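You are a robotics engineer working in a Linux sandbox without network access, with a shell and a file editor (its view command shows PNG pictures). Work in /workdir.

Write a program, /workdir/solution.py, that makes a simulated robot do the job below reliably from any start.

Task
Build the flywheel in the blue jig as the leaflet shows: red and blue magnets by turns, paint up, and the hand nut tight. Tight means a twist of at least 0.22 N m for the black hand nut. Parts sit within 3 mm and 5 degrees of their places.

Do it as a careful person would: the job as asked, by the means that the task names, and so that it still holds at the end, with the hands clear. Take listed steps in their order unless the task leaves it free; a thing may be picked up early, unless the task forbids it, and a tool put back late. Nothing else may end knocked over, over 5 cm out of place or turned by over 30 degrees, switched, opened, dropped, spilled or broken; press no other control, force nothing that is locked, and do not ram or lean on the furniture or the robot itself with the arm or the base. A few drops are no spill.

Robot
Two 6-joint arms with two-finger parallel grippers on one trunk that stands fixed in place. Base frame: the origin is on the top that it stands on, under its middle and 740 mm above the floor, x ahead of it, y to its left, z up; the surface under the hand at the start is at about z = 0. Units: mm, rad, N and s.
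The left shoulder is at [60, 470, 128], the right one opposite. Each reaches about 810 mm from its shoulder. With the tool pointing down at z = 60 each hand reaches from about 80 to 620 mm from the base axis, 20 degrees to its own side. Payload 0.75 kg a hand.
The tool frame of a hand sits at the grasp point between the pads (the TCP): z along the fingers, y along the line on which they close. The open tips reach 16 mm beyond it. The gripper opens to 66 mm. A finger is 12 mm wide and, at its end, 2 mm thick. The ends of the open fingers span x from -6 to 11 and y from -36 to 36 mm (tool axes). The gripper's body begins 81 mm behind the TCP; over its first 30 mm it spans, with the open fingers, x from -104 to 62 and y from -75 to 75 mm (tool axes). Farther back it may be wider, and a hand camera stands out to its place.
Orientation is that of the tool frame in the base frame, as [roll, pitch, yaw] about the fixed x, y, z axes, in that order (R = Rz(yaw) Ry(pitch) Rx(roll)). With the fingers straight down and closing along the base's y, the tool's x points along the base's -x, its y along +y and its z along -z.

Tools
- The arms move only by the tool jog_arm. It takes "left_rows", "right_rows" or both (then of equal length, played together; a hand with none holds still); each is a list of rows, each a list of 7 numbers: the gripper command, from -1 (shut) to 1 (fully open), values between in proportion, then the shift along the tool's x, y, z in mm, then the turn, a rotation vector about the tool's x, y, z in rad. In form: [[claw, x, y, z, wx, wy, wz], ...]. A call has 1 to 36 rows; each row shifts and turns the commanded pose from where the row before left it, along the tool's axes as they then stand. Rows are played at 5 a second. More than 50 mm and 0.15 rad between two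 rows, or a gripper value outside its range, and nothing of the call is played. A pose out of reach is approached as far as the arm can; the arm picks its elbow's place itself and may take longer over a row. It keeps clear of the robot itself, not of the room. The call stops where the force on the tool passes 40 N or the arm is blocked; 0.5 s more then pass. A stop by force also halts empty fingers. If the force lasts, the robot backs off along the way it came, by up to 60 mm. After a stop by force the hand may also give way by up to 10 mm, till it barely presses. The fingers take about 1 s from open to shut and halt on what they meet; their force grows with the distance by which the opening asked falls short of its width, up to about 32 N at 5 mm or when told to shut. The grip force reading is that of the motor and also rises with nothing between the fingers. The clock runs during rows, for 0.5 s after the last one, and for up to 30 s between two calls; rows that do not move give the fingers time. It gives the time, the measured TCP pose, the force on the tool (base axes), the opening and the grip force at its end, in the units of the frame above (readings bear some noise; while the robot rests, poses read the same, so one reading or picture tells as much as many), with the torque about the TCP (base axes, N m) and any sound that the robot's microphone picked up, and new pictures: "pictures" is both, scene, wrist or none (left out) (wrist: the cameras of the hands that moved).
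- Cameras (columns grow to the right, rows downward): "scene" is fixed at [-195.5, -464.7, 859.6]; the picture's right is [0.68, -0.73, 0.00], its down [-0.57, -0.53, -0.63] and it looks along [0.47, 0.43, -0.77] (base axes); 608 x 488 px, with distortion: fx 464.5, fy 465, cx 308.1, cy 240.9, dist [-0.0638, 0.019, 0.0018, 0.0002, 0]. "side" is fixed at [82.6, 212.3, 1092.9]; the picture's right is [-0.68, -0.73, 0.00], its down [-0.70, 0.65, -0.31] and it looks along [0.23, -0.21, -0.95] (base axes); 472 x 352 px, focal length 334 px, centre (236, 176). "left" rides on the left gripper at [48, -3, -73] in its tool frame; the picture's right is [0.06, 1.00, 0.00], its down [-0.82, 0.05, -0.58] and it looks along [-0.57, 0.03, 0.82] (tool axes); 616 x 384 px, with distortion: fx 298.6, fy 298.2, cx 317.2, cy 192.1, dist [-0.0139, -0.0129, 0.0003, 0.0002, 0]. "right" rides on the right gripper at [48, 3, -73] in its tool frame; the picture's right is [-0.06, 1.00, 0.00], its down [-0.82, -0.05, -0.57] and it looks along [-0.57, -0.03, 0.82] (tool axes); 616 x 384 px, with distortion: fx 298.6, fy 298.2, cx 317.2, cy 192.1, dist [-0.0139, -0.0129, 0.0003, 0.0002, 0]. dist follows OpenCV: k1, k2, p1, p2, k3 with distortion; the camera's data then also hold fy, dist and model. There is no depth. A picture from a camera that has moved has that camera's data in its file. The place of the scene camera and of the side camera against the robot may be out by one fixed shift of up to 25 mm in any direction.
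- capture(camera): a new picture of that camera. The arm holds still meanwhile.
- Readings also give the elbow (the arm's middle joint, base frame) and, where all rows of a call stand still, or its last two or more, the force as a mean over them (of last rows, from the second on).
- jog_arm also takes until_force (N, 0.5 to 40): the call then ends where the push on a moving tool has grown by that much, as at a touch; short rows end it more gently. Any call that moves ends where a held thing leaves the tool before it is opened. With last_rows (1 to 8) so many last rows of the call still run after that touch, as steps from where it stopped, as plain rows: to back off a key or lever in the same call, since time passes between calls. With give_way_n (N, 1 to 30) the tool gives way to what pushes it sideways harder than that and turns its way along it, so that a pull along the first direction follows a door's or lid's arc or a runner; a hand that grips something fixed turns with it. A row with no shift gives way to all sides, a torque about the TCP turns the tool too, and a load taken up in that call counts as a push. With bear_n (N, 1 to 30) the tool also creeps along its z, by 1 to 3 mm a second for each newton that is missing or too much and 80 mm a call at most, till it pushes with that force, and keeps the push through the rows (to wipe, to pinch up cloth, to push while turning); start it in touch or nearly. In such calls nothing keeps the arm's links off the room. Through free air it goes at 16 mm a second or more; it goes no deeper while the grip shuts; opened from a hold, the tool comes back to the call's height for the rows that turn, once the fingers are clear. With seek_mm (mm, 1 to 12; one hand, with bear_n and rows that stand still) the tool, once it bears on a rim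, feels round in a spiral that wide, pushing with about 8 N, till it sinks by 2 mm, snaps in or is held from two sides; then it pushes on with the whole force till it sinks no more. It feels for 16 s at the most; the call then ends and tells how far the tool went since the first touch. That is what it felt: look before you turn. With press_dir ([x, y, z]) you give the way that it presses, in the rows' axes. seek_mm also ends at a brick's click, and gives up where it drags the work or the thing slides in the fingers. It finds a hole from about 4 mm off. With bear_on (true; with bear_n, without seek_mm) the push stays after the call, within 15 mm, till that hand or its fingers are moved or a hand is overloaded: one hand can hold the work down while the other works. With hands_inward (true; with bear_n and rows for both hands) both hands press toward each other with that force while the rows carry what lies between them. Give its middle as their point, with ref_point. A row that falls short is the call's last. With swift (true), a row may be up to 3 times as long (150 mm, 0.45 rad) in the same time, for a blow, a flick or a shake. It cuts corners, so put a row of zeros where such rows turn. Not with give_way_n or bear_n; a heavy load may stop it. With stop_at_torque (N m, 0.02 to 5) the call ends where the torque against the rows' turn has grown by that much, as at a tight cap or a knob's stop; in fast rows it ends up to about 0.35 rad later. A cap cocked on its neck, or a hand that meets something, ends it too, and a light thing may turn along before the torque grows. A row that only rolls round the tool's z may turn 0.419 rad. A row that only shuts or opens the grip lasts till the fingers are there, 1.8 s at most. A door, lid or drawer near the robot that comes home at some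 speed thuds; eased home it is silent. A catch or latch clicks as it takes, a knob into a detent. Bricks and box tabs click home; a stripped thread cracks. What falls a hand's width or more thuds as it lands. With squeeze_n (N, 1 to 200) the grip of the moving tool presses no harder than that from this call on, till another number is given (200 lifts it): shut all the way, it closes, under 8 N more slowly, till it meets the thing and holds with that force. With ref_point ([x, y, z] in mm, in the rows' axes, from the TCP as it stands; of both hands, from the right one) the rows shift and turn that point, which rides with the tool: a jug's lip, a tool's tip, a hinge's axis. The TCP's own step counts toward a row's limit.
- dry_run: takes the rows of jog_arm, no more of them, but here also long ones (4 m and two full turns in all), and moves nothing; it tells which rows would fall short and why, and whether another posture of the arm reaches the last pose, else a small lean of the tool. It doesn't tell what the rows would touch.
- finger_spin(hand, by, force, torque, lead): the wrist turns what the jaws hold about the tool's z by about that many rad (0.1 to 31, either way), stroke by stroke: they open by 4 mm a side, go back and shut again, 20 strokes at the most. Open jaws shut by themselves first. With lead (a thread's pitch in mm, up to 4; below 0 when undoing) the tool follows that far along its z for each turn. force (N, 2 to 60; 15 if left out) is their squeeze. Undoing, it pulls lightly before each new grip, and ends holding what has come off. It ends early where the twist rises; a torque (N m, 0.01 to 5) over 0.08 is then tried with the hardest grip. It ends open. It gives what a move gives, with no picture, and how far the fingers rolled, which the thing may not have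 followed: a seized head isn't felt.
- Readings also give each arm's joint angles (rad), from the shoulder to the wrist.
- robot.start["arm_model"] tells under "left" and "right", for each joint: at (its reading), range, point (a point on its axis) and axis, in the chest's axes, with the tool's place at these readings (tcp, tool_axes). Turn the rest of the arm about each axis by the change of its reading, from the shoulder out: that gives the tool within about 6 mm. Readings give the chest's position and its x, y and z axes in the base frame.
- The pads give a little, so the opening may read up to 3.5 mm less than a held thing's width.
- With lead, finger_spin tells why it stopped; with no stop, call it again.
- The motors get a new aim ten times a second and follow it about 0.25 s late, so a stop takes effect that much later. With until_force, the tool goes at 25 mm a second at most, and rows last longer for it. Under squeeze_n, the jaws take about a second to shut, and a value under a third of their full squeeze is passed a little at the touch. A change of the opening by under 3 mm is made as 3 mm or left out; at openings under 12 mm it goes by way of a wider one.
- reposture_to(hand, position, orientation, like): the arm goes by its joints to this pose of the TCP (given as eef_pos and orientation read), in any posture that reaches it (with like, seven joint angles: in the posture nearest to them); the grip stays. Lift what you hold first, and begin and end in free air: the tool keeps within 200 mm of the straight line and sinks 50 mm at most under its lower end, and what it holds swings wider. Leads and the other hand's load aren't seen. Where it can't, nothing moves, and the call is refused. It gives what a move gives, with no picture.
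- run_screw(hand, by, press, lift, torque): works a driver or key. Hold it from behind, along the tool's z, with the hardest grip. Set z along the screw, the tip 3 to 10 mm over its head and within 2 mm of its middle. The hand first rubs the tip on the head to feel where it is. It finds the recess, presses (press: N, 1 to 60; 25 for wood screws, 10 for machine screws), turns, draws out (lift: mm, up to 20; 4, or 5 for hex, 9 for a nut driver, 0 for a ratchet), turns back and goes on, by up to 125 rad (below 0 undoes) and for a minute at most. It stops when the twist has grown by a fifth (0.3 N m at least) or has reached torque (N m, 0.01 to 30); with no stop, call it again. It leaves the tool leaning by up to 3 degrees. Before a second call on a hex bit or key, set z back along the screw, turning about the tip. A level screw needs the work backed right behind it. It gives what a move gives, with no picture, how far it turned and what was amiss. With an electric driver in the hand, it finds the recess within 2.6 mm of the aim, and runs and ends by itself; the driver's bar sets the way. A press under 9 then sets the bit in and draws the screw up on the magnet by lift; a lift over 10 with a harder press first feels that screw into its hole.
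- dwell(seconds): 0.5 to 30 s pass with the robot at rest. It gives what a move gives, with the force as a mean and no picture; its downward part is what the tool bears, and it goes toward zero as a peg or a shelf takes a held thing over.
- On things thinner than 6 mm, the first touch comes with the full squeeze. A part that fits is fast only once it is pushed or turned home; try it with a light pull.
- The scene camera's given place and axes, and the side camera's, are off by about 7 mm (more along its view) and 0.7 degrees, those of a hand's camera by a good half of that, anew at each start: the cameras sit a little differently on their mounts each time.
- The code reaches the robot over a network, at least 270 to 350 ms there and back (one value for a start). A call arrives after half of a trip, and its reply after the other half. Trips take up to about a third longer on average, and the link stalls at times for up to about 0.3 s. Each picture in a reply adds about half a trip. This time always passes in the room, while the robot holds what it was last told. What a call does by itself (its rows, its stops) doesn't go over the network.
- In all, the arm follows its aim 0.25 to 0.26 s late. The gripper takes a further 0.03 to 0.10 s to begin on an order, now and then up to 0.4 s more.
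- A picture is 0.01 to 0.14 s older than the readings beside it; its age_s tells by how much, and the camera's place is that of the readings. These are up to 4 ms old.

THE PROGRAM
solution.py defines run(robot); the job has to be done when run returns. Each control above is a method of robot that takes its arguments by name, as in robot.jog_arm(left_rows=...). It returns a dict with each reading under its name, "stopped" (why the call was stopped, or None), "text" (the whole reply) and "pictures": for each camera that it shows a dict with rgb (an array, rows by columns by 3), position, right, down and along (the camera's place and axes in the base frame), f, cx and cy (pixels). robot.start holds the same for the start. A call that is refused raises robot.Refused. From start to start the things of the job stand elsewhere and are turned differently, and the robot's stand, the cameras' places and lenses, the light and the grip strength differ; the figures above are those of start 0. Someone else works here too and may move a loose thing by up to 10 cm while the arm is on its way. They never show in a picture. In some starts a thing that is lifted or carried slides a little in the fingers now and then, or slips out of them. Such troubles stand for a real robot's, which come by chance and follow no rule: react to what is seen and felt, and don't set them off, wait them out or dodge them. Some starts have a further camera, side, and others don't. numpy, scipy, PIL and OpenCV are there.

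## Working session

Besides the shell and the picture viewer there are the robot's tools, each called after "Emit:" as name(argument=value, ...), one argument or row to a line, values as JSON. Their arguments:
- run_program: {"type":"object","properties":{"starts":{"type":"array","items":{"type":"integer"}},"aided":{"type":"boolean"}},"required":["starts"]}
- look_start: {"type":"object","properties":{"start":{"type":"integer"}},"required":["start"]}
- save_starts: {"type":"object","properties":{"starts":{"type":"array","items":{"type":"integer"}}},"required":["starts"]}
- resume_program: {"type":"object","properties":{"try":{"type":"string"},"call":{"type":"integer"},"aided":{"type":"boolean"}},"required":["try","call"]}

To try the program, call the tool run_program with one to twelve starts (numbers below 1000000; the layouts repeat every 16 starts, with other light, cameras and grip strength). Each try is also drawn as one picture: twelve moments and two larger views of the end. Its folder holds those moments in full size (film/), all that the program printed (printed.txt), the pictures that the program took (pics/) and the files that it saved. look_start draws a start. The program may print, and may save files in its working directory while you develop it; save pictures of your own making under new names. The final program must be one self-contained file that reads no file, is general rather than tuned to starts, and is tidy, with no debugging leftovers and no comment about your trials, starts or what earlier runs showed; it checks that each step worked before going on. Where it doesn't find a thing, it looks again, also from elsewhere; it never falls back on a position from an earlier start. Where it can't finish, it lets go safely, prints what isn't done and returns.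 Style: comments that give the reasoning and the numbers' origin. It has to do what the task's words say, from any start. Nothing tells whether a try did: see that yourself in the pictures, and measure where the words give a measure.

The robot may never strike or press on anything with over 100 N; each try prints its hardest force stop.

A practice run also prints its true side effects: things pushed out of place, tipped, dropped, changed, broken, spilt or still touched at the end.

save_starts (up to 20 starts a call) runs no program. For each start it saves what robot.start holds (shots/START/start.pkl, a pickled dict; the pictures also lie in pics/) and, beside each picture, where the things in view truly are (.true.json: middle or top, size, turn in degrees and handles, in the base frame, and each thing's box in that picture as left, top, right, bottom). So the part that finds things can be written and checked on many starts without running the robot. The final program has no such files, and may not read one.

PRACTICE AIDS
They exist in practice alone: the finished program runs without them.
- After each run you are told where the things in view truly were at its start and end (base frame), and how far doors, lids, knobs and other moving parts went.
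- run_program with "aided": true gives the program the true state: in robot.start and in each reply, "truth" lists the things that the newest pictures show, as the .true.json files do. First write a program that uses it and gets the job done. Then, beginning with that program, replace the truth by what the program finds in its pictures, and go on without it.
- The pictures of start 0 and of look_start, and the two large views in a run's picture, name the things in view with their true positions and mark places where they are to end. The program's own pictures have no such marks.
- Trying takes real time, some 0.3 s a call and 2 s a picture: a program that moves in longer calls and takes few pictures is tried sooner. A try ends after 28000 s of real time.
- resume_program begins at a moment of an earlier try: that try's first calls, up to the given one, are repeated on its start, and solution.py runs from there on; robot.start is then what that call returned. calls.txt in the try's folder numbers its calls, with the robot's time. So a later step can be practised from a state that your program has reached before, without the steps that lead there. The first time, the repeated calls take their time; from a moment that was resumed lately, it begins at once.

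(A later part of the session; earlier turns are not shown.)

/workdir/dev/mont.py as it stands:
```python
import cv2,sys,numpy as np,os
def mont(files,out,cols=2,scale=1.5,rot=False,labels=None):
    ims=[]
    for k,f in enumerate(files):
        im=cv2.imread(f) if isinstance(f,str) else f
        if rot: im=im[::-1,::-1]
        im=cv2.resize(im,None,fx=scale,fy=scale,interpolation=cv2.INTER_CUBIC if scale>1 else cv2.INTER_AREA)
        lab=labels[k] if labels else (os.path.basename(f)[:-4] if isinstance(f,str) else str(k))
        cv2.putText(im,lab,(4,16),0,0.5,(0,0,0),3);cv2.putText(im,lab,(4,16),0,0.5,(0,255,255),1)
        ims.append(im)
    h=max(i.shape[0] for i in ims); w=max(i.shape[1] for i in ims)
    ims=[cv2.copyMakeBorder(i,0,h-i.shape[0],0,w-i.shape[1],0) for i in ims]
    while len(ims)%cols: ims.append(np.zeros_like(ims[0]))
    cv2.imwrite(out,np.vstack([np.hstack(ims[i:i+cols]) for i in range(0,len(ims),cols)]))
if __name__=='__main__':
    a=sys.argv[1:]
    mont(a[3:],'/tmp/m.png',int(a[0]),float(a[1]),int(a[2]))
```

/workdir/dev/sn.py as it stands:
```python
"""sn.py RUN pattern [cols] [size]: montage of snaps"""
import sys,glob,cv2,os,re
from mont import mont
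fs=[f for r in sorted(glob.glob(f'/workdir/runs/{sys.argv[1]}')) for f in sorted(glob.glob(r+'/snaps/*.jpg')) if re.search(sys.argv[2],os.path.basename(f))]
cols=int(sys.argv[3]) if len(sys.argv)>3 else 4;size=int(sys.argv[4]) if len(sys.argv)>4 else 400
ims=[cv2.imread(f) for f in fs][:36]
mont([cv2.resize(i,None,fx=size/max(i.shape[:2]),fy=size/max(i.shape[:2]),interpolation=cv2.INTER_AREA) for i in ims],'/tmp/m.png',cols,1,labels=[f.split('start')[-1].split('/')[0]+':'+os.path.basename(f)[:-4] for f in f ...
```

Emit:
run_program(
  starts=[112,113,114,115,116,117,118,119,121,125,126,127],
  aided=true,
)

```text
start 112: the program ran to its end; ended at 1421 s after 472 calls; force stops 0; side effects: none; picture: runs/022_start112/film.png
truly, at the start (base frame, mm): flywheel cup middle [128.0, 111.0, 17.0], turned -151.0 degrees; flywheel hub middle [367.0, 200.0, 12.0], turned -51.0 degrees; steel rivet middle [104.0, -267.0, 11.0], turned 154.0 degrees; steel rivet middle [246.0, -328.0, 11.0], turned 41.0 degrees; steel rivet middle [503.0, -369.0, 11.0], turned -135.0 degrees; steel rivet middle [498.0, -237.0, 11.0], turned 97.0 degrees; steel rivet middle [386.0, -385.0, 11.0], turned -64.0 degrees; steel rivet middle [217.0, -385.0, 11.0], turned 83.0 degrees; magnet cage middle [338.0, 350.0, 13.0], turned -63.0 degrees; red magnet middle [122.0, -22.0, 12.0], turned 180.0 degrees; blue magnet middle [181.0, -236.0, 12.0], turned -100.0 degrees; red magnet middle [309.0, -152.0, 17.0], turned 0.0 degrees; blue magnet middle [302.0, -251.0, 12.0], turned -17.0 degrees; red magnet middle [224.0, -99.0, 12.0], turned 100.0 degrees; blue magnet middle [351.0, -208.0, 17.0], turned 0.0 degrees; red magnet middle [393.0, -152.0, 17.0], turned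 0.0 degrees
truly, at the end (base frame, mm): flywheel cup middle [320.0, 10.0, 47.0], turned -90.0 degrees; flywheel hub middle [320.0, 10.0, 46.0], turned -90.0 degrees; steel rivet middle [320.0, 37.0, 33.0], turned -171.0 degrees; steel rivet middle [297.0, 24.0, 33.0], turned -172.0 degrees; steel rivet middle [320.0, -17.0, 33.0], turned 170.0 degrees; steel rivet middle [297.0, -4.0, 33.0], turned 145.0 degrees; steel rivet middle [343.0, 23.0, 33.0], turned -21.0 degrees; steel rivet middle [343.0, -3.0, 33.0], turned 25.0 degrees; magnet cage middle [320.0, 10.0, 47.0], turned -90.0 degrees; red magnet middle [320.0, 57.0, 48.0], turned 87.0 degrees; blue magnet middle [353.0, -24.0, 48.0], turned -47.0 degrees; red magnet middle [320.0, -37.0, 48.0], turned -88.0 degrees; blue magnet middle [353.0, 43.0, 48.0], turned 45.0 degrees; red magnet middle [273.0, 11.0, 48.0], turned 178.0 degrees; blue magnet middle [287.0, -24.0, 48.0], turned -134.0 degrees; red magnet middle [367.0, 10.0, 48.0], turned 2.0 degrees
The flywheel is built and the nut is tight.
t 1421.1 cpu 108 MB 246

start 113: the program ran to its end; ended at 1307 s after 432 calls; force stops 0; side effects: none; picture: runs/022_start113/film.png
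truly, at the start (base frame, mm): flywheel cup middle [177.0, 27.0, 17.0], turned -49.0 degrees; flywheel hub middle [336.0, 14.0, 12.0], turned -165.0 degrees; steel rivet middle [396.0, -467.0, 11.0], turned 133.0 degrees; steel rivet middle [352.0, -245.0, 11.0], turned 82.0 degrees; steel rivet middle [385.0, -165.0, 11.0], turned 77.0 degrees; steel rivet middle [440.0, -77.0, 11.0], turned -107.0 degrees; steel rivet middle [133.0, -578.0, 11.0], turned 55.0 degrees; steel rivet middle [438.0, -431.0, 11.0], turned -40.0 degrees; magnet cage middle [289.0, 203.0, 13.0], turned 74.0 degrees; red magnet middle [68.0, -140.0, 12.0], turned -67.0 degrees; blue magnet middle [169.0, -359.0, 4.0], turned -39.0 degrees; red magnet middle [139.0, -153.0, 12.0], turned -137.0 degrees; blue magnet middle [259.0, -358.0, 17.0], turned 0.0 degrees; red magnet middle [301.0, -302.0, 17.0], turned 0.0 degrees; blue magnet middle [301.0, -358.0, 17.0], turned 0.0 degrees; red magnet middle [370.0, -307.0, 17.0], turned -178.0 degrees
truly, at the end (base frame, mm): flywheel cup middle [270.0, -140.0, 47.0], turned -90.0 degrees; flywheel hub middle [270.0, -140.0, 46.0], turned -90.0 degrees; steel rivet middle [271.0, -167.0, 33.0], turned -121.0 degrees; steel rivet middle [294.0, -153.0, 33.0], turned -21.0 degrees; steel rivet middle [294.0, -126.0, 33.0], turned 74.0 degrees; steel rivet middle [247.0, -154.0, 33.0], turned -93.0 degrees; steel rivet middle [247.0, -126.0, 33.0], turned -93.0 degrees; steel rivet middle [270.0, -113.0, 33.0], turned 78.0 degrees; magnet cage middle [270.0, -140.0, 47.0], turned 90.0 degrees; red magnet middle [270.0, -187.0, 48.0], turned -90.0 degrees; blue magnet middle [237.0, -173.0, 48.0], turned -135.0 degrees; red magnet middle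 [271.0, -93.0, 48.0], turned 90.0 degrees; blue magnet middle [238.0, -106.0, 48.0], turned 135.0 degrees; red magnet middle [317.0, -141.0, 48.0], turned 0.0 degrees; blue magnet middle [304.0, -107.0, 48.0], turned 42.0 degrees; red magnet middle [223.0, -141.0, 48.0], turned -179.0 degrees
The flywheel is built and the nut is tight.
t 1306.9 cpu 106 MB 255

start 114: the program ran to its end; ended at 1911 s after 445 calls; force stops 0; side effects: none; picture: runs/022_start114/film.png
truly, at the start (base frame, mm): flywheel cup middle [218.0, -15.0, 17.0], turned 82.0 degrees; flywheel hub middle [473.0, -144.0, 12.0], turned 160.0 degrees; steel rivet middle [520.0, -563.0, 11.0], turned 140.0 degrees; steel rivet middle [233.0, -338.0, 7.0], turned -152.0 degrees; steel rivet middle [403.0, -587.0, 11.0], turned 157.0 degrees; steel rivet middle [177.0, -362.0, 11.0], turned 71.0 degrees; steel rivet middle [149.0, -628.0, 11.0], turned -55.0 degrees; steel rivet middle [205.0, -242.0, 11.0], turned 20.0 degrees; magnet cage middle [250.0, 187.0, 13.0], turned 39.0 degrees; red magnet middle [169.0, -301.0, 12.0], turned -18.0 degrees; blue magnet middle [200.0, -474.0, 12.0], turned -135.0 degrees; red magnet middle [309.0, -352.0, 17.0], turned 0.0 degrees; blue magnet middle [233.0, -378.0, 16.0], turned -88.0 degrees; red magnet middle [357.0, -310.0, 12.0], turned -31.0 degrees; blue magnet middle [351.0, -408.0, 17.0], turned 0.0 degrees; red magnet middle [393.0, -352.0, 17.0], turned 0.0 degrees
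truly, at the end (base frame, mm): flywheel cup middle [320.0, -190.0, 47.0], turned 90.0 degrees; flywheel hub middle [320.0, -190.0, 46.0], turned -90.0 degrees; steel rivet middle [233.0, -338.0, 7.0], turned -152.0 degrees; magnet cage middle [250.0, 187.0, 13.0], turned 39.0 degrees; red magnet middle [169.0, -301.0, 12.0], turned -18.0 degrees; blue magnet middle [200.0, -474.0, 12.0], turned -135.0 degrees; red magnet middle [309.0, -352.0, 17.0], turned 0.0 degrees; blue magnet middle [233.0, -378.0, 16.0], turned -88.0 degrees; red magnet middle [357.0, -310.0, 12.0], turned -31.0 degrees; blue magnet middle [351.0, -408.0, 17.0], turned 0.0 degrees; red magnet middle [393.0, -352.0, 17.0], turned 0.0 degrees; blue magnet middle [416.0, -462.0, 12.0], turned -70.0 degrees; magnet liner middle [432.0, 1.0, 8.0], turned -146.0 degrees; clamp bar middle [584.0, -602.0, 6.0], turned 124.0 degrees; black hand nut middle [505.0, -442.0, 11.0], turned 157.0 degrees; terminal plate middle [355.0, 540.0, 17.0], turned -75.0 degrees
Not done, because dev: time. Not in place: 1 x rivet, 1 x cage, 4 x red magnet, 4 x blue magnet, 1 x liner, 1 x bar, 1 x nut.
t 1911.2 cpu 235 MB 259

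start 115: the program ran to its end; ended at 1617 s after 504 calls; force stops 2, the hardest at 46 N; side effects: none; picture: runs/022_start115/film.png
truly, at the start (base frame, mm): flywheel cup middle [230.0, 255.0, 17.0], turned -1.0 degrees; flywheel hub middle [374.0, 116.0, 12.0], turned -39.0 degrees; steel rivet middle [189.0, -101.0, 11.0], turned 153.0 degrees; steel rivet middle [85.0, -278.0, 11.0], turned 173.0 degrees; steel rivet middle [571.0, -220.0, 11.0], turned -42.0 degrees; steel rivet middle [320.0, -384.0, 11.0], turned 49.0 degrees; steel rivet middle [71.0, -228.0, 11.0], turned -101.0 degrees; steel rivet middle [121.0, -355.0, 11.0], turned -66.0 degrees; magnet cage middle [440.0, 392.0, 13.0], turned -21.0 degrees; red magnet middle [142.0, -85.0, 12.0], turned 125.0 degrees; blue magnet middle [123.0, -183.0, 4.0], turned 119.0 degrees; red magnet middle [209.0, -152.0, 17.0], turned 0.0 degrees; blue magnet middle [209.0, -208.0, 17.0], turned 0.0 degrees; red magnet middle [251.0, -152.0, 17.0], turned 0.0 degrees; blue magnet middle [251.0, -208.0, 17.0], turned 0.0 degrees; red magnet middle [310.0, -115.0, 12.0], turned 128.0 degrees
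truly, at the end (base frame, mm): flywheel cup middle [220.0, 10.0, 47.0], turned -90.0 degrees; flywheel hub middle [220.0, 10.0, 46.0], turned -91.0 degrees; steel rivet middle [244.0, 23.0, 33.0], turned 131.0 degrees; steel rivet middle [197.0, -4.0, 33.0], turned -72.0 degrees; steel rivet middle [197.0, 23.0, 33.0], turned -128.0 degrees; steel rivet middle [244.0, -4.0, 33.0], turned 48.0 degrees; steel rivet middle [221.0, 37.0, 33.0], turned -105.0 degrees; steel rivet middle [220.0, -18.0, 33.0], turned 155.0 degrees; magnet cage middle [220.0, 10.0, 47.0], turned -44.0 degrees; red magnet middle [220.0, 57.0, 48.0], turned 90.0 degrees; blue magnet middle [186.0, 42.0, 48.0], turned 136.0 degrees; red magnet middle [221.0, -37.0, 48.0], turned -90.0 degrees; blue magnet middle [254.0, -24.0, 48.0], turned -45.0 degrees; red magnet middle [268.0, 10.0, 48.0], turned 2.0 degrees; blue magnet middle [253.0, 43.0, 48.0], turned 45.0 degrees; red magnet middle [173.0, 9.0, 48.0], turned -179.0 degrees
The flywheel is built and the nut is tight.
t 1616.5 cpu 145 MB 242

start 116: the program ran to its end; ended at 1324 s after 433 calls; force stops 1, the hardest at 40 N; side effects: none; picture: runs/022_start116/film.png
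truly, at the start (base frame, mm): flywheel cup middle [191.0, 214.0, 17.0], turned 150.0 degrees; flywheel hub middle [359.0, 158.0, 12.0], turned -4.0 degrees; steel rivet middle [176.0, 53.0, 11.0], turned -89.0 degrees; steel rivet middle [285.0, -389.0, 11.0], turned -160.0 degrees; steel rivet middle [268.0, -144.0, 16.0], turned -160.0 degrees; steel rivet middle [474.0, -293.0, 11.0], turned 154.0 degrees; magnet cage middle [232.0, 428.0, 13.0], turned -38.0 degrees; red magnet middle [166.0, -139.0, 12.0], turned 169.0 degrees; blue magnet middle [240.0, -267.0, 12.0], turned 29.0 degrees; red magnet middle [203.0, -68.0, 12.0], turned 168.0 degrees; blue magnet middle [309.0, -208.0, 17.0], turned 0.0 degrees; red magnet middle [351.0, -152.0, 17.0], turned 0.0 degrees; blue magnet middle [351.0, -208.0, 17.0], turned 0.0 degrees; red magnet middle [415.0, -147.0, 17.0], turned -148.0 degrees; blue magnet middle [462.0, -236.0, 12.0], turned -107.0 degrees; magnet liner middle [554.0, 323.0, 8.0], turned 4.0 degrees
truly, at the end (base frame, mm): flywheel cup middle [320.0, 10.0, 47.0], turned 90.0 degrees; flywheel hub middle [320.0, 10.0, 46.0], turned -90.0 degrees; steel rivet middle [320.0, -17.0, 33.0], turned -63.0 degrees; steel rivet middle [343.0, 23.0, 33.0], turned -111.0 degrees; steel rivet middle [320.0, 36.0, 33.0], turned -107.0 degrees; steel rivet middle [344.0, -4.0, 33.0], turned -166.0 degrees; magnet cage middle [320.0, 10.0, 47.0], turned -45.0 degrees; red magnet middle [367.0, 10.0, 48.0], turned -1.0 degrees; blue magnet middle [286.0, -23.0, 48.0], turned -137.0 degrees; red magnet middle [272.0, 10.0, 48.0], turned -179.0 degrees; blue magnet middle [287.0, 44.0, 48.0], turned 132.0 degrees; red magnet middle [319.0, -37.0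, 48.0], turned -91.0 degrees; blue magnet middle [353.0, -23.0, 48.0], turned -45.0 degrees; red magnet middle [320.0, 57.0, 48.0], turned 90.0 degrees; blue magnet middle [353.0, 43.0, 48.0], turned 44.0 degrees; magnet liner middle [320.0, 10.0, 54.0], turned -42.0 degrees
The flywheel is built and the nut is tight.
t 1324.2 cpu 102 MB 256

start 117: the program ran to its end; ended at 1324 s after 431 calls; force stops 0; side effects: none; picture: runs/022_start117/film.png
truly, at the start (base frame, mm): flywheel cup middle [234.0, 205.0, 17.0], turned -48.0 degrees; flywheel hub middle [408.0, 57.0, 12.0], turned -25.0 degrees; steel rivet middle [426.0, -349.0, 11.0], turned -137.0 degrees; steel rivet middle [304.0, -394.0, 11.0], turned 81.0 degrees; steel rivet middle [416.0, -302.0, 11.0], turned -177.0 degrees; steel rivet middle [384.0, -163.0, 4.0], turned -83.0 degrees; magnet cage middle [274.0, 417.0, 13.0], turned -24.0 degrees; red magnet middle [137.0, -54.0, 12.0], turned -152.0 degrees; red magnet middle [251.0, -91.0, 12.0], turned -44.0 degrees; blue magnet middle [259.0, -208.0, 17.0], turned 0.0 degrees; red magnet middle [334.0, -99.0, 12.0], turned -170.0 degrees; blue magnet middle [229.0, -256.0, 12.0], turned 161.0 degrees; red magnet middle [343.0, -152.0, 17.0], turned 0.0 degrees; blue magnet middle [404.0, -221.0, 12.0], turned -169.0 degrees; magnet liner middle [422.0, 387.0, 8.0], turned 73.0 degrees; clamp bar middle [437.0, -134.0, 6.0], turned -80.0 degrees
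truly, at the end (base frame, mm): flywheel cup middle [270.0, 10.0, 47.0], turned -90.0 degrees; flywheel hub middle [270.0, 10.0, 46.0], turned -91.0 degrees; steel rivet middle [247.0, 23.0, 33.0], turned -16.0 degrees; steel rivet middle [270.0, -17.0, 33.0], turned -81.0 degrees; steel rivet middle [270.0, 37.0, 33.0], turned 132.0 degrees; steel rivet middle [294.0, 24.0, 33.0], turned -159.0 degrees; steel rivet middle [293.0, -3.0, 33.0], turned 47.0 degrees; steel rivet middle [246.0, -3.0, 33.0], turned -4.0 degrees; magnet cage middle [270.0, 10.0, 47.0], turned -91.0 degrees; red magnet middle [271.0, 57.0, 48.0], turned 90.0 degrees; blue magnet middle [303.0, 43.0, 48.0], turned 45.0 degrees; red magnet middle [318.0, 9.0, 48.0], turned -2.0 degrees; blue magnet middle [303.0, -23.0, 48.0], turned -46.0 degrees; red magnet middle [223.0, 12.0, 48.0], turned 180.0 degrees; blue magnet middle [236.0, -23.0, 48.0], turned -135.0 degrees; red magnet middle [269.0, -36.0, 48.0], turned -90.0 degrees
The flywheel is built and the nut is tight.
t 1323.8 cpu 114 MB 248

start 118: the program ran to its end; ended at 1877 s after 483 calls; force stops 1, the hardest at 44 N; side effects: none; picture: runs/022_start118/film.png
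truly, at the start (base frame, mm): flywheel cup middle [208.0, 8.0, 17.0], turned -18.0 degrees; flywheel hub middle [170.0, -160.0, 12.0], turned 98.0 degrees; steel rivet middle [172.0, -610.0, 11.0], turned 37.0 degrees; steel rivet middle [459.0, -214.0, 11.0], turned -68.0 degrees; steel rivet middle [458.0, -477.0, 11.0], turned 143.0 degrees; steel rivet middle [578.0, -453.0, 11.0], turned -170.0 degrees; steel rivet middle [105.0, -336.0, 11.0], turned -8.0 degrees; steel rivet middle [190.0, -260.0, 11.0], turned 164.0 degrees; magnet cage middle [256.0, 179.0, 13.0], turned 29.0 degrees; red magnet middle [267.0, -352.0, 17.0], turned 0.0 degrees; blue magnet middle [263.0, -448.0, 12.0], turned -60.0 degrees; red magnet middle [289.0, -302.0, 12.0], turned 99.0 degrees; blue magnet middle [319.0, -464.0, 12.0], turned -83.0 degrees; red magnet middle [371.0, -287.0, 12.0], turned -127.0 degrees; blue magnet middle [351.0, -408.0, 17.0], turned 0.0 degrees; red magnet middle [438.0, -383.0, 5.0], turned -153.0 degrees
truly, at the end (base frame, mm): flywheel cup middle [320.0, -190.0, 47.0], turned -90.0 degrees; flywheel hub middle [320.0, -190.0, 46.0], turned -91.0 degrees; steel rivet middle [344.0, -204.0, 33.0], turned -85.0 degrees; magnet cage middle [321.0, -190.0, 47.0], turned 47.0 degrees; red magnet middle [367.0, -188.0, 48.0], turned 2.0 degrees; blue magnet middle [263.0, -448.0, 12.0], turned -60.0 degrees; red magnet middle [274.0, -191.0, 48.0], turned -179.0 degrees; blue magnet middle [319.0, -464.0, 12.0], turned -83.0 degrees; red magnet middle [323.0, -237.0, 48.0], turned -88.0 degrees; blue magnet middle [351.0, -408.0, 17.0], turned 0.0 degrees; red magnet middle [438.0, -383.0, 5.0], turned -153.0 degrees; blue magnet middle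 [403.0, -465.0, 12.0], turned 141.0 degrees; magnet liner middle [386.0, 26.0, 8.0], turned -132.0 degrees; clamp bar middle [282.0, -671.0, 6.0], turned 51.0 degrees; black hand nut middle [529.0, -518.0, 11.0], turned 95.0 degrees; terminal plate middle [355.0, 540.0, 17.0], turned -75.0 degrees
Not done, because dev: too many troubles. Not in place: 1 x red magnet, 4 x blue magnet, 1 x liner, 1 x bar, 1 x nut.
t 1876.4 cpu 250 MB 260

start 119: the program ran to its end; ended at 1471 s after 478 calls; force stops 0; side effects: none; picture: runs/022_start119/film.png
truly, at the start (base frame, mm): flywheel cup middle [156.0, 230.0, 17.0], turned 47.0 degrees; flywheel hub middle [116.0, 64.0, 12.0], turned 13.0 degrees; steel rivet middle [43.0, -126.0, 11.0], turned -43.0 degrees; steel rivet middle [414.0, -232.0, 11.0], turned 41.0 degrees; steel rivet middle [476.0, -294.0, 11.0], turned 97.0 degrees; steel rivet middle [296.0, -212.0, 11.0], turned 23.0 degrees; steel rivet middle [125.0, -126.0, 11.0], turned -16.0 degrees; steel rivet middle [406.0, -85.0, 11.0], turned 122.0 degrees; magnet cage middle [415.0, 154.0, 13.0], turned 4.0 degrees; red magnet middle [130.0, -69.0, 12.0], turned 106.0 degrees; blue magnet middle [206.0, -205.0, 4.0], turned -83.0 degrees; red magnet middle [270.0, -51.0, 12.0], turned 73.0 degrees; blue magnet middle [259.0, -158.0, 17.0], turned 0.0 degrees; red magnet middle [322.0, -37.0, 12.0], turned 13.0 degrees; blue magnet middle [301.0, -158.0, 17.0], turned 0.0 degrees; red magnet middle [367.0, -102.0, 17.0], turned -30.0 degrees
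truly, at the end (base frame, mm): flywheel cup middle [270.0, 60.0, 47.0], turned 90.0 degrees; flywheel hub middle [271.0, 60.0, 46.0], turned -90.0 degrees; steel rivet middle [247.0, 46.0, 33.0], turned -159.0 degrees; steel rivet middle [247.0, 73.0, 33.0], turned -34.0 degrees; magnet cage middle [271.0, 59.0, 47.0], turned -47.0 degrees; red magnet middle [272.0, 106.0, 48.0], turned 88.0 degrees; blue magnet middle [305.0, 91.0, 48.0], turned 42.0 degrees; red magnet middle [268.0, 12.0, 48.0], turned -92.0 degrees; blue magnet middle [236.0, 27.0, 48.0], turned -139.0 degrees; red magnet middle [223.0, 61.0, 48.0], turned 178.0 degrees; blue magnet middle [302.0, 24.0, 48.0], turned -48.0 degrees; red magnet middle [317.0, 58.0, 48.0], turned -2.0 degrees; blue magnet middle [238.0, 94.0, 48.0], turned 132.0 degrees; magnet liner middle [270.0, 59.0, 54.0], turned 29.0 degrees; clamp bar middle [270.0, 59.0, 67.0], turned 88.0 degrees; black hand nut middle [270.0, 60.0, 84.0], turned 9.0 degrees
The flywheel is built and the nut is tight.
t 1470.9 cpu 116 MB 242

start 121: the program ran to its end; ended at 1208 s after 416 calls; force stops 0; side effects: none; picture: runs/022_start121/film.png
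truly, at the start (base frame, mm): flywheel cup middle [381.0, 333.0, 17.0], turned 155.0 degrees; flywheel hub middle [307.0, 125.0, 12.0], turned -70.0 degrees; steel rivet middle [192.0, -300.0, 11.0], turned 119.0 degrees; steel rivet middle [189.0, -365.0, 11.0], turned 173.0 degrees; steel rivet middle [517.0, -354.0, 11.0], turned -96.0 degrees; steel rivet middle [606.0, -349.0, 11.0], turned 5.0 degrees; steel rivet middle [283.0, -223.0, 11.0], turned -28.0 degrees; steel rivet middle [221.0, -351.0, 11.0], turned 164.0 degrees; magnet cage middle [93.0, 180.0, 13.0], turned -117.0 degrees; red magnet middle [291.0, -190.0, 12.0], turned 5.0 degrees; blue magnet middle [100.0, -294.0, 12.0], turned -125.0 degrees; red magnet middle [309.0, -252.0, 17.0], turned 0.0 degrees; blue magnet middle [309.0, -308.0, 17.0], turned 0.0 degrees; red magnet middle [351.0, -252.0, 17.0], turned 0.0 degrees; blue magnet middle [351.0, -308.0, 17.0], turned 0.0 degrees; red magnet middle [393.0, -252.0, 17.0], turned 0.0 degrees
truly, at the end (base frame, mm): flywheel cup middle [320.0, -90.0, 47.0], turned 90.0 degrees; flywheel hub middle [320.0, -90.0, 46.0], turned -91.0 degrees; steel rivet middle [320.0, -117.0, 33.0], turned -64.0 degrees; steel rivet middle [297.0, -76.0, 33.0], turned -74.0 degrees; steel rivet middle [297.0, -104.0, 33.0], turned -134.0 degrees; steel rivet middle [343.0, -103.0, 33.0], turned 55.0 degrees; steel rivet middle [320.0, -62.0, 33.0], turned -24.0 degrees; steel rivet middle [344.0, -76.0, 33.0], turned 169.0 degrees; magnet cage middle [320.0, -89.0, 47.0], turned -136.0 degrees; red magnet middle [321.0, -42.0, 48.0], turned 89.0 degrees; blue magnet middle [285.0, -122.0, 48.0], turned -138.0 degrees; red magnet middle [366.0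, -91.0, 48.0], turned -1.0 degrees; blue magnet middle [353.0, -123.0, 48.0], turned -47.0 degrees; red magnet middle [318.0, -137.0, 48.0], turned -94.0 degrees; blue magnet middle [353.0, -56.0, 48.0], turned 45.0 degrees; red magnet middle [273.0, -88.0, 48.0], turned 179.0 degrees
The flywheel is built and the nut is tight.
t 1207.9 cpu 102 MB 254

start 125: the program ran to its end; ended at 1932 s after 519 calls; force stops 0; side effects: none; picture: runs/022_start125/film.png
truly, at the start (base frame, mm): flywheel cup middle [406.0, 137.0, 17.0], turned -84.0 degrees; flywheel hub middle [197.0, 31.0, 12.0], turned -80.0 degrees; steel rivet middle [481.0, -172.0, 11.0], turned -82.0 degrees; steel rivet middle [416.0, -444.0, 11.0], turned 30.0 degrees; steel rivet middle [448.0, -358.0, 11.0], turned 14.0 degrees; steel rivet middle [118.0, -281.0, 11.0], turned -43.0 degrees; steel rivet middle [184.0, -252.0, 11.0], turned 179.0 degrees; magnet cage middle [262.0, 229.0, 13.0], turned 69.0 degrees; red magnet middle [353.0, -136.0, 12.0], turned 71.0 degrees; blue magnet middle [220.0, -267.0, 5.0], turned -21.0 degrees; red magnet middle [309.0, -202.0, 17.0], turned 0.0 degrees; blue magnet middle [309.0, -258.0, 17.0], turned 0.0 degrees; red magnet middle [351.0, -202.0, 17.0], turned 0.0 degrees; blue magnet middle [351.0, -258.0, 17.0], turned 0.0 degrees; red magnet middle [429.0, -150.0, 12.0], turned 71.0 degrees; blue magnet middle [507.0, -216.0, 12.0], turned 24.0 degrees
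truly, at the end (base frame, mm): flywheel cup middle [320.0, -41.0, 47.0], turned -90.0 degrees; flywheel hub middle [320.0, -40.0, 46.0], turned -90.0 degrees; steel rivet middle [297.0, -54.0, 33.0], turned 67.0 degrees; steel rivet middle [297.0, -27.0, 33.0], turned 136.0 degrees; steel rivet middle [320.0, -13.0, 33.0], turned 106.0 degrees; steel rivet middle [320.0, -67.0, 33.0], turned -174.0 degrees; steel rivet middle [344.0, -27.0, 33.0], turned 166.0 degrees; magnet cage middle [320.0, -40.0, 47.0], turned 135.0 degrees; red magnet middle [274.0, -40.0, 48.0], turned 180.0 degrees; blue magnet middle [287.0, -74.0, 48.0], turned -135.0 degrees; red magnet middle [321.0, -87.0, 48.0], turned -92.0 degrees; blue magnet middle [354.0, -7.0, 48.0], turned 45.0 degrees; red magnet middle [368.0, -40.0, 48.0], turned 2.0 degrees; blue magnet middle [354.0, -73.0, 48.0], turned -45.0 degrees; red magnet middle [321.0, 7.0, 48.0], turned 88.0 degrees; blue magnet middle [286.0, -7.0, 48.0], turned 135.0 degrees
Not done, because dev: time. Not in place: 1 x liner, 1 x bar, 1 x nut.
t 1931.7 cpu 218 MB 251

start 126: the program ran to its end; ended at 1380 s after 470 calls; force stops 1, the hardest at 45 N; side effects: none; picture: runs/022_start126/film.png
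truly, at the start (base frame, mm): flywheel cup middle [166.0, -101.0, 17.0], turned 172.0 degrees; flywheel hub middle [323.0, 131.0, 12.0], turned 166.0 degrees; steel rivet middle [387.0, -298.0, 4.0], turned -9.0 degrees; steel rivet middle [141.0, -218.0, 11.0], turned -59.0 degrees; steel rivet middle [251.0, -239.0, 16.0], turned 34.0 degrees; steel rivet middle [231.0, -416.0, 11.0], turned 55.0 degrees; steel rivet middle [391.0, -150.0, 11.0], turned 40.0 degrees; steel rivet middle [466.0, -24.0, 11.0], turned 74.0 degrees; magnet cage middle [161.0, 127.0, 13.0], turned -94.0 degrees; red magnet middle [267.0, -202.0, 17.0], turned 0.0 degrees; blue magnet middle [187.0, -367.0, 12.0], turned 153.0 degrees; red magnet middle [309.0, -202.0, 17.0], turned 0.0 degrees; blue magnet middle [309.0, -258.0, 17.0], turned 0.0 degrees; red magnet middle [351.0, -202.0, 17.0], turned 0.0 degrees; blue magnet middle [340.0, -312.0, 12.0], turned -125.0 degrees; red magnet middle [464.0, -245.0, 12.0], turned -114.0 degrees
truly, at the end (base frame, mm): flywheel cup middle [320.0, -40.0, 47.0], turned 90.0 degrees; flywheel hub middle [320.0, -40.0, 46.0], turned -90.0 degrees; steel rivet middle [344.0, -53.0, 33.0], turned -13.0 degrees; steel rivet middle [320.0, -12.0, 33.0], turned 98.0 degrees; steel rivet middle [297.0, -53.0, 33.0], turned -102.0 degrees; steel rivet middle [297.0, -25.0, 33.0], turned 113.0 degrees; steel rivet middle [343.0, -26.0, 33.0], turned 59.0 degrees; magnet cage middle [321.0, -40.0, 47.0], turned -44.0 degrees; red magnet middle [321.0, 7.0, 48.0], turned 91.0 degrees; blue magnet middle [288.0, -74.0, 48.0], turned -136.0 degrees; red magnet middle [368.0, -39.0, 48.0], turned 2.0 degrees; blue magnet middle [353.0, -6.0, 48.0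], turned 45.0 degrees; red magnet middle [321.0, -87.0, 48.0], turned -89.0 degrees; blue magnet middle [354.0, -72.0, 48.0], turned -44.0 degrees; red magnet middle [273.0, -40.0, 48.0], turned -180.0 degrees; blue magnet middle [287.0, -7.0, 48.0], turned 136.0 degrees
The flywheel is built and the nut is tight.
t 1379.8 cpu 122 MB 257

start 127: the program ran to its end; ended at 1517 s after 439 calls; force stops 0; side effects: none; picture: runs/022_start127/film.png
truly, at the start (base frame, mm): flywheel cup middle [67.0, 144.0, 17.0], turned -24.0 degrees; flywheel hub middle [398.0, 30.0, 12.0], turned 24.0 degrees; steel rivet middle [203.0, -223.0, 11.0], turned 157.0 degrees; steel rivet middle [396.0, -244.0, 11.0], turned 127.0 degrees; steel rivet middle [417.0, -341.0, 11.0], turned 37.0 degrees; steel rivet middle [266.0, -29.0, 11.0], turned -156.0 degrees; magnet cage middle [282.0, 467.0, 13.0], turned 99.0 degrees; red magnet middle [211.0, -43.0, 12.0], turned 136.0 degrees; blue magnet middle [190.0, -156.0, 17.0], turned 163.0 degrees; red magnet middle [259.0, -102.0, 17.0], turned 0.0 degrees; blue magnet middle [259.0, -158.0, 17.0], turned 0.0 degrees; red magnet middle [301.0, -102.0, 17.0], turned 0.0 degrees; blue magnet middle [301.0, -158.0, 17.0], turned 0.0 degrees; red magnet middle [387.0, -43.0, 12.0], turned -110.0 degrees; blue magnet middle [365.0, -165.0, 17.0], turned -162.0 degrees; magnet liner middle [332.0, 290.0, 8.0], turned 120.0 degrees
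truly, at the end (base frame, mm): flywheel cup middle [270.0, 60.0, 47.0], turned 90.0 degrees; flywheel hub middle [270.0, 60.0, 46.0], turned -90.0 degrees; magnet cage middle [270.0, 60.0, 47.0], turned 45.0 degrees; red magnet middle [222.0, 60.0, 48.0], turned 180.0 degrees; blue magnet middle [237.0, 27.0, 48.0], turned -135.0 degrees; red magnet middle [270.0, 108.0, 48.0], turned 90.0 degrees; blue magnet middle [237.0, 93.0, 48.0], turned 135.0 degrees; red magnet middle [317.0, 61.0, 48.0], turned 0.0 degrees; blue magnet middle [304.0, 27.0, 48.0], turned -45.0 degrees; blue magnet middle [304.0, 93.0, 48.0], turned 46.0 degrees; magnet liner middle [270.0, 61.0, 54.0], turned 46.0 degrees; clamp bar middle [270.0, 61.0, 68.0], turned 89.0 degrees; black hand nut middle [496.0, -256.0, 11.0], turned -134.0 degrees; terminal plate middle [305.0, 790.0, 17.0], turned -75.0 degrees; red hand nut middle [400.0, 815.0, 11.0], turned -90.0 degrees; wiring chart middle [554.0, -800.0, 133.0], turned -90.0 degrees
Not done, because no red magnet was found. Not in place: 1 x red magnet, 1 x nut.
t 1517.1 cpu 149 MB 249
```

```bash
cd /workdir; cat dev/lg.sh; for s in 112 113 114 115 116 117 118 119 121 125 126 127; do echo "== $s: $(grep -c . runs/022_start$s/out.txt)"; grep -E "TROUBLE|SEARCH|REVIEW|TAKE OUT|CRASH" runs/022_start$s/out.txt | cut -c1-110 | head -30; done
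```

```text
#!/bin/bash
# lg.sh RUN [from_call] [to_call] [regex to drop]
awk -v a=${2:-0} -v b=${3:-99999} '$1>=a && $1<=b' /workdir/runs/$1*/out.txt | grep -v " ~    \(  *move\| *searched\| *marks\| *twist\)" | grep -v "measure\|  part \| jig 0\|TROUBLE" | grep -v "${4:-XXXX}" | cut -c1-${W:-150}
== 112: 1955
147 489 TROUBLE the fingers met something
150 507 TROUBLE the rivet can't be reached
156 531 TROUBLE the fingers met something
161 554 TROUBLE the fingers met something
164 573 TROUBLE the rivet can't be reached
170 596 TROUBLE the fingers met something
173 612 TROUBLE the rivet can't be reached
174 614 SEARCH rivet [574.78  66.01  11.27] 120
== 113: 1601
99 388 TROUBLE the arm stopped: stopped in row 11 (right hand): the held thing left the tool; the commanded po
262 854 SEARCH blue magnet [ 346.41 -375.13   12.  ] 120
== 114: 5911
58 257 SEARCH rivet [ 395.9  -587.04   11.  ] 120
150 561 SEARCH rivet [ 269.76 -502.42   11.  ] 120
172 638 SEARCH rivet [ 203.98 -481.71   11.  ] 120
199 758 SEARCH rivet [ 313.58 -190.63    0.  ] 600
242 964 SEARCH rivet [ 313.54 -194.03   69.47] 120
255 1021 SEARCH rivet [ 313.58 -190.63    0.  ] 600
316 1318 SEARCH rivet [ 313.58 -190.63    0.  ] 600
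369 1581 TROUBLE the rivet can't be reached
372 1591 SEARCH rivet [ 260.06 -347.57    8.87] 120
385 1646 SEARCH rivet [ 313.58 -190.63    0.  ] 600
412 1775 TROUBLE the rivet can't be reached
415 1789 SEARCH rivet [ 496.46 -441.48   10.61] 120
424 1830 TROUBLE the rivet can't be reached
428 1849 TROUBLE the rivet can't be reached
431 1861 SEARCH rivet [ 498.66 -442.62   10.54] 120
== 115: 2900
117 421 TROUBLE the arm stopped: stopped in row 23 (right hand): the force on the tool passed its limit at 40 
140 508 SEARCH rivet [ 139.32 -122.27   11.  ] 120
162 612 TROUBLE the rivet has gone
165 627 SEARCH rivet [449.96 136.13  10.25] 120
175 676 TROUBLE the fingers met something
177 686 SEARCH rivet [455.42 144.29  11.07] 120
186 732 SEARCH rivet [211.48  14.54  71.09] 120
201 801 SEARCH rivet [397.24 266.43   6.13] 120
340 1194 SEARCH blue magnet [ 205.37 -191.24   17.  ] 120
== 116: 1754
88 336 TROUBLE the rivet has gone
91 347 SEARCH rivet [ 289.72 -386.94   11.41] 120
146 535 TROUBLE the arm stopped: stopped in row 24 (right hand): the force on the tool passed its limit at 40 
== 117: 1799
133 486 SEARCH rivet [ 191.61 -146.83   11.  ] 120
== 118: 2505
205 667 TROUBLE the red magnet can't be reached
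208 677 TROUBLE the red magnet can't be reached
211 687 TROUBLE the red magnet can't be reached
212 689 SEARCH red magnet [ 443.3  -383.16    4.68] 120
222 726 SEARCH red magnet [ 326.16 -189.93    0.  ] 600
270 952 SEARCH red magnet [ 326.16 -189.93    0.  ] 600
293 1055 TROUBLE the red magnet can't be reached
296 1066 TROUBLE the red magnet can't be reached
299 1077 TROUBLE the red magnet can't be reached
300 1079 SEARCH red magnet [ 443.2  -382.11    5.  ] 120
307 1104 SEARCH red magnet [ 326.16 -189.93    0.  ] 600
351 1316 SEARCH red magnet [ 326.16 -189.93    0.  ] 600
374 1415 TROUBLE the red magnet can't be reached
377 1425 TROUBLE the red magnet can't be reached
380 1436 TROUBLE the red magnet can't be reached
381 1438 SEARCH red magnet [ 443.41 -382.21    4.97] 120
392 1481 TROUBLE the red magnet can't be reached
395 1492 TROUBLE the red magnet can't be reached
398 1502 TROUBLE the red magnet can't be reached
399 1504 SEARCH red magnet [ 443.21 -382.11    5.01] 120
406 1528 SEARCH red magnet [ 326.16 -189.93    0.  ] 600
452 1751 SEARCH red magnet [ 326.16 -189.93    0.  ] 600
475 1850 TROUBLE the red magnet can't be reached
478 1860 TROUBLE the red magnet can't be reached
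481 1871 TROUBLE the red magnet can't be reached
== 119: 1815
295 986 TROUBLE the blue magnet can't be reached
298 997 TROUBLE the blue magnet can't be reached
461 1434 TROUBLE the arm fell short
474 1459 TROUBLE the arm fell short
== 121: 1519
== 125: 4905
119 443 SEARCH rivet [ 482.22 -173.43   11.  ] 120
162 612 SEARCH rivet [320.07 -40.69   0.  ] 600
228 932 SEARCH rivet [320.07 -40.69   0.  ] 600
241 985 TROUBLE the fingers didn't close on the rivet
246 1008 TROUBLE the rivet can't be reached
250 1027 SEARCH rivet [314.03 -34.63  82.58] 120
266 1098 SEARCH rivet [320.07 -40.69   0.  ] 600
295 1245 SEARCH rivet [ 480.1  -174.05   11.24] 120
307 1296 SEARCH rivet [320.07 -40.69   0.  ] 600
316 1335 SEARCH rivet [326.28 -56.85  84.31] 120
463 1768 TROUBLE the blue magnet can't be reached
== 126: 1805
40 198 TROUBLE the arm stopped: stopped in row 7 (right hand): the held thing left the tool; the commanded pos
42 201 SEARCH cup [230.58 -92.73   0.  ] 120
140 494 TROUBLE the arm stopped: stopped in row 5 (right hand): the force on the tool passed its limit at 45 N
157 550 TROUBLE the rivet can't be reached
160 563 TROUBLE the rivet can't be reached
163 575 TROUBLE the rivet can't be reached
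164 577 SEARCH rivet [ 393.99 -249.92   12.14] 120
== 127: 1732
42 205 SEARCH hub [396.28  31.51  12.  ] 120
343 1090 REVIEW red magnet (-48.4 0.0 35.5 t0.0 h180.0) 23 0.21
356 1133 TAKE OUT red magnet
356 1133 SEARCH red magnet [268.28  60.42   0.  ] 120
364 1173 SEARCH red magnet [268.28  60.42   0.  ] 600
402 1359 SEARCH red magnet [268.28  60.42   0.  ] 600
```

```bash
cd /workdir; W=170 dev/lg.sh 022_start127 336 366 'XXXX'; cd dev; python3 sn.py 022_start127 '03(4[3-9]|5[0-6])_check' 4 400
```

```text
336 1075    feel 0.92 0.73 [0.0 -0.0 -0.0|-0.0 0.1 -0.0] 
336 1075    over [1.0 -0.9 28.3|-0.3 -0.1 0.1]
337 1077    feel 0.92 0.72 [-0.0 0.0 -0.0|0.1 0.1 -0.0] 
337 1077    depth 25.3 [3.3 -1.3 24.7|-0.4 -0.6 0.1]
338 1079    feel 0.93 0.72 [-0.0 0.0 -0.0|-0.0 0.1 0.0] 
338 1079    over [-0.7 1.3 32.0|0.3 0.1 0.2]
339 1082    feel 0.93 0.72 [0.1 -0.0 -0.1|0.1 0.0 -0.0] 
339 1082    depth 19.0 [-0.3 -0.6 18.8|-0.3 -0.2 -0.2]
339 1082    room 6.2
340 1084    sink to 0.0
340 1084    feel 0.90 0.68 [0.1 -0.0 -0.2|-0.3 0.7 0.0] 
340 1084    depth 1.6 [-0.3 -0.3 1.2|0.2 0.4 0.1]
343 1090 REVIEW red magnet (-48.4 0.0 35.5 t0.0 h180.0) 23 0.21
343 1090    check seated 0.74 = 0.85 0.87, 1.00 [-0.1 0.1 0.1|-0.0 -0.0 0.2] proud 0.62 = 0.74 0.84 [-0.8 -0.5 0.8|-0.4 2.9 0.3]
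344 1096    check seated 0.00 = 0.08 0.00, 0.00 [-0.7 0.7 0.2|-0.0 -0.0 -1.1] proud 0.17 = 0.25 0.65 [1.2 1.0 8.6|0.3 3.9 -2.2]
347 1107    pressed to 2.9 of 3.5
348 1109    pressed to 2.7 of -2.1
350 1116    check seated 0.00 = 0.02 0.00, 0.00 [-0.4 0.6 0.0|0.0 0.0 -1.0] proud 0.13 = 0.18 0.72 [1.7 1.1 5.7|-0.2 -5.1 0.3]
353 1125    pressed to 3.6 of 0.6
354 1127    pressed to 3.6 of -1.4
356 1133    check seated 0.00 = 0.08 0.00, 0.00 [-0.4 0.6 0.0|0.0 0.0 -1.0] proud 0.14 = 0.22 0.63 [1.8 -0.9 6.8|1.7 -4.7 -2.0]
356 1133 TAKE OUT red magnet
356 1133 SEARCH red magnet [268.28  60.42   0.  ] 120
358 1138 ~      overlap 1.00 gap -6.8
358 1138 ~      overlap 1.00 gap -6.8
358 1138 ~      overlap 1.00 gap -6.8
358 1138 ~      overlap 0.31 gap -2.2
358 1138 ~      overlap 0.00 gap -0.4
358 1138 ~      overlap 0.01 gap -1.6
358 1138 ~      overlap 0.87 gap -9.2
359 1147 ~      overlap 0.84 gap -8.5
359 1147 ~      overlap 0.76 gap -7.6
359 1147 ~      overlap 0.07 gap -0.0
359 1147 ~      overlap 0.05 gap -0.0
359 1147 ~      overlap 0.00 gap -0.0
360 1151 ~      overlap 0.71 gap -9.9
360 1151 ~      overlap 0.68 gap -8.1
360 1151 ~      overlap 0.04 gap -4.0
361 1156 ~      overlap 0.00 gap -0.0
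361 1156 ~      overlap 0.09 gap -0.0
361 1156 ~      overlap 0.09 gap -0.0
361 1156 ~      overlap 0.00 gap -0.0
361 1156 ~      overlap 0.00 gap -0.0
361 1156 ~      overlap 0.91 gap -13.5
361 1156 ~      overlap 0.84 gap -10.4
362 1161 ~      overlap 1.00 gap -6.8
362 1161 ~      overlap 0.95 gap -6.8
362 1161 ~      overlap 0.75 gap -8.7
362 1161 ~      overlap 0.68 gap -2.7
362 1161 ~      overlap 0.67 gap -2.8
362 1161 ~      overlap 0.57 gap -2.9
363 1168 ~      overlap 0.99 gap -6.8
363 1168 ~      overlap 0.82 gap -2.8
363 1168 ~      overlap 0.39 gap -2.2
363 1168 ~      overlap 0.70 gap -3.0
364 1173 ~      overlap 0.83 gap -2.9
364 1173 ~      overlap 0.60 gap -2.7
364 1173 ~      overlap 0.60 gap -2.8
364 1173 ~      overlap 0.84 gap -9.5
364 1173 SEARCH red magnet [268.28  60.42   0.  ] 600
366 1179 ~      overlap 0.33 gap -1.6
366 1179 ~      overlap 0.52 gap -2.6
366 1179 ~      overlap 0.13 gap -4.8
8
```

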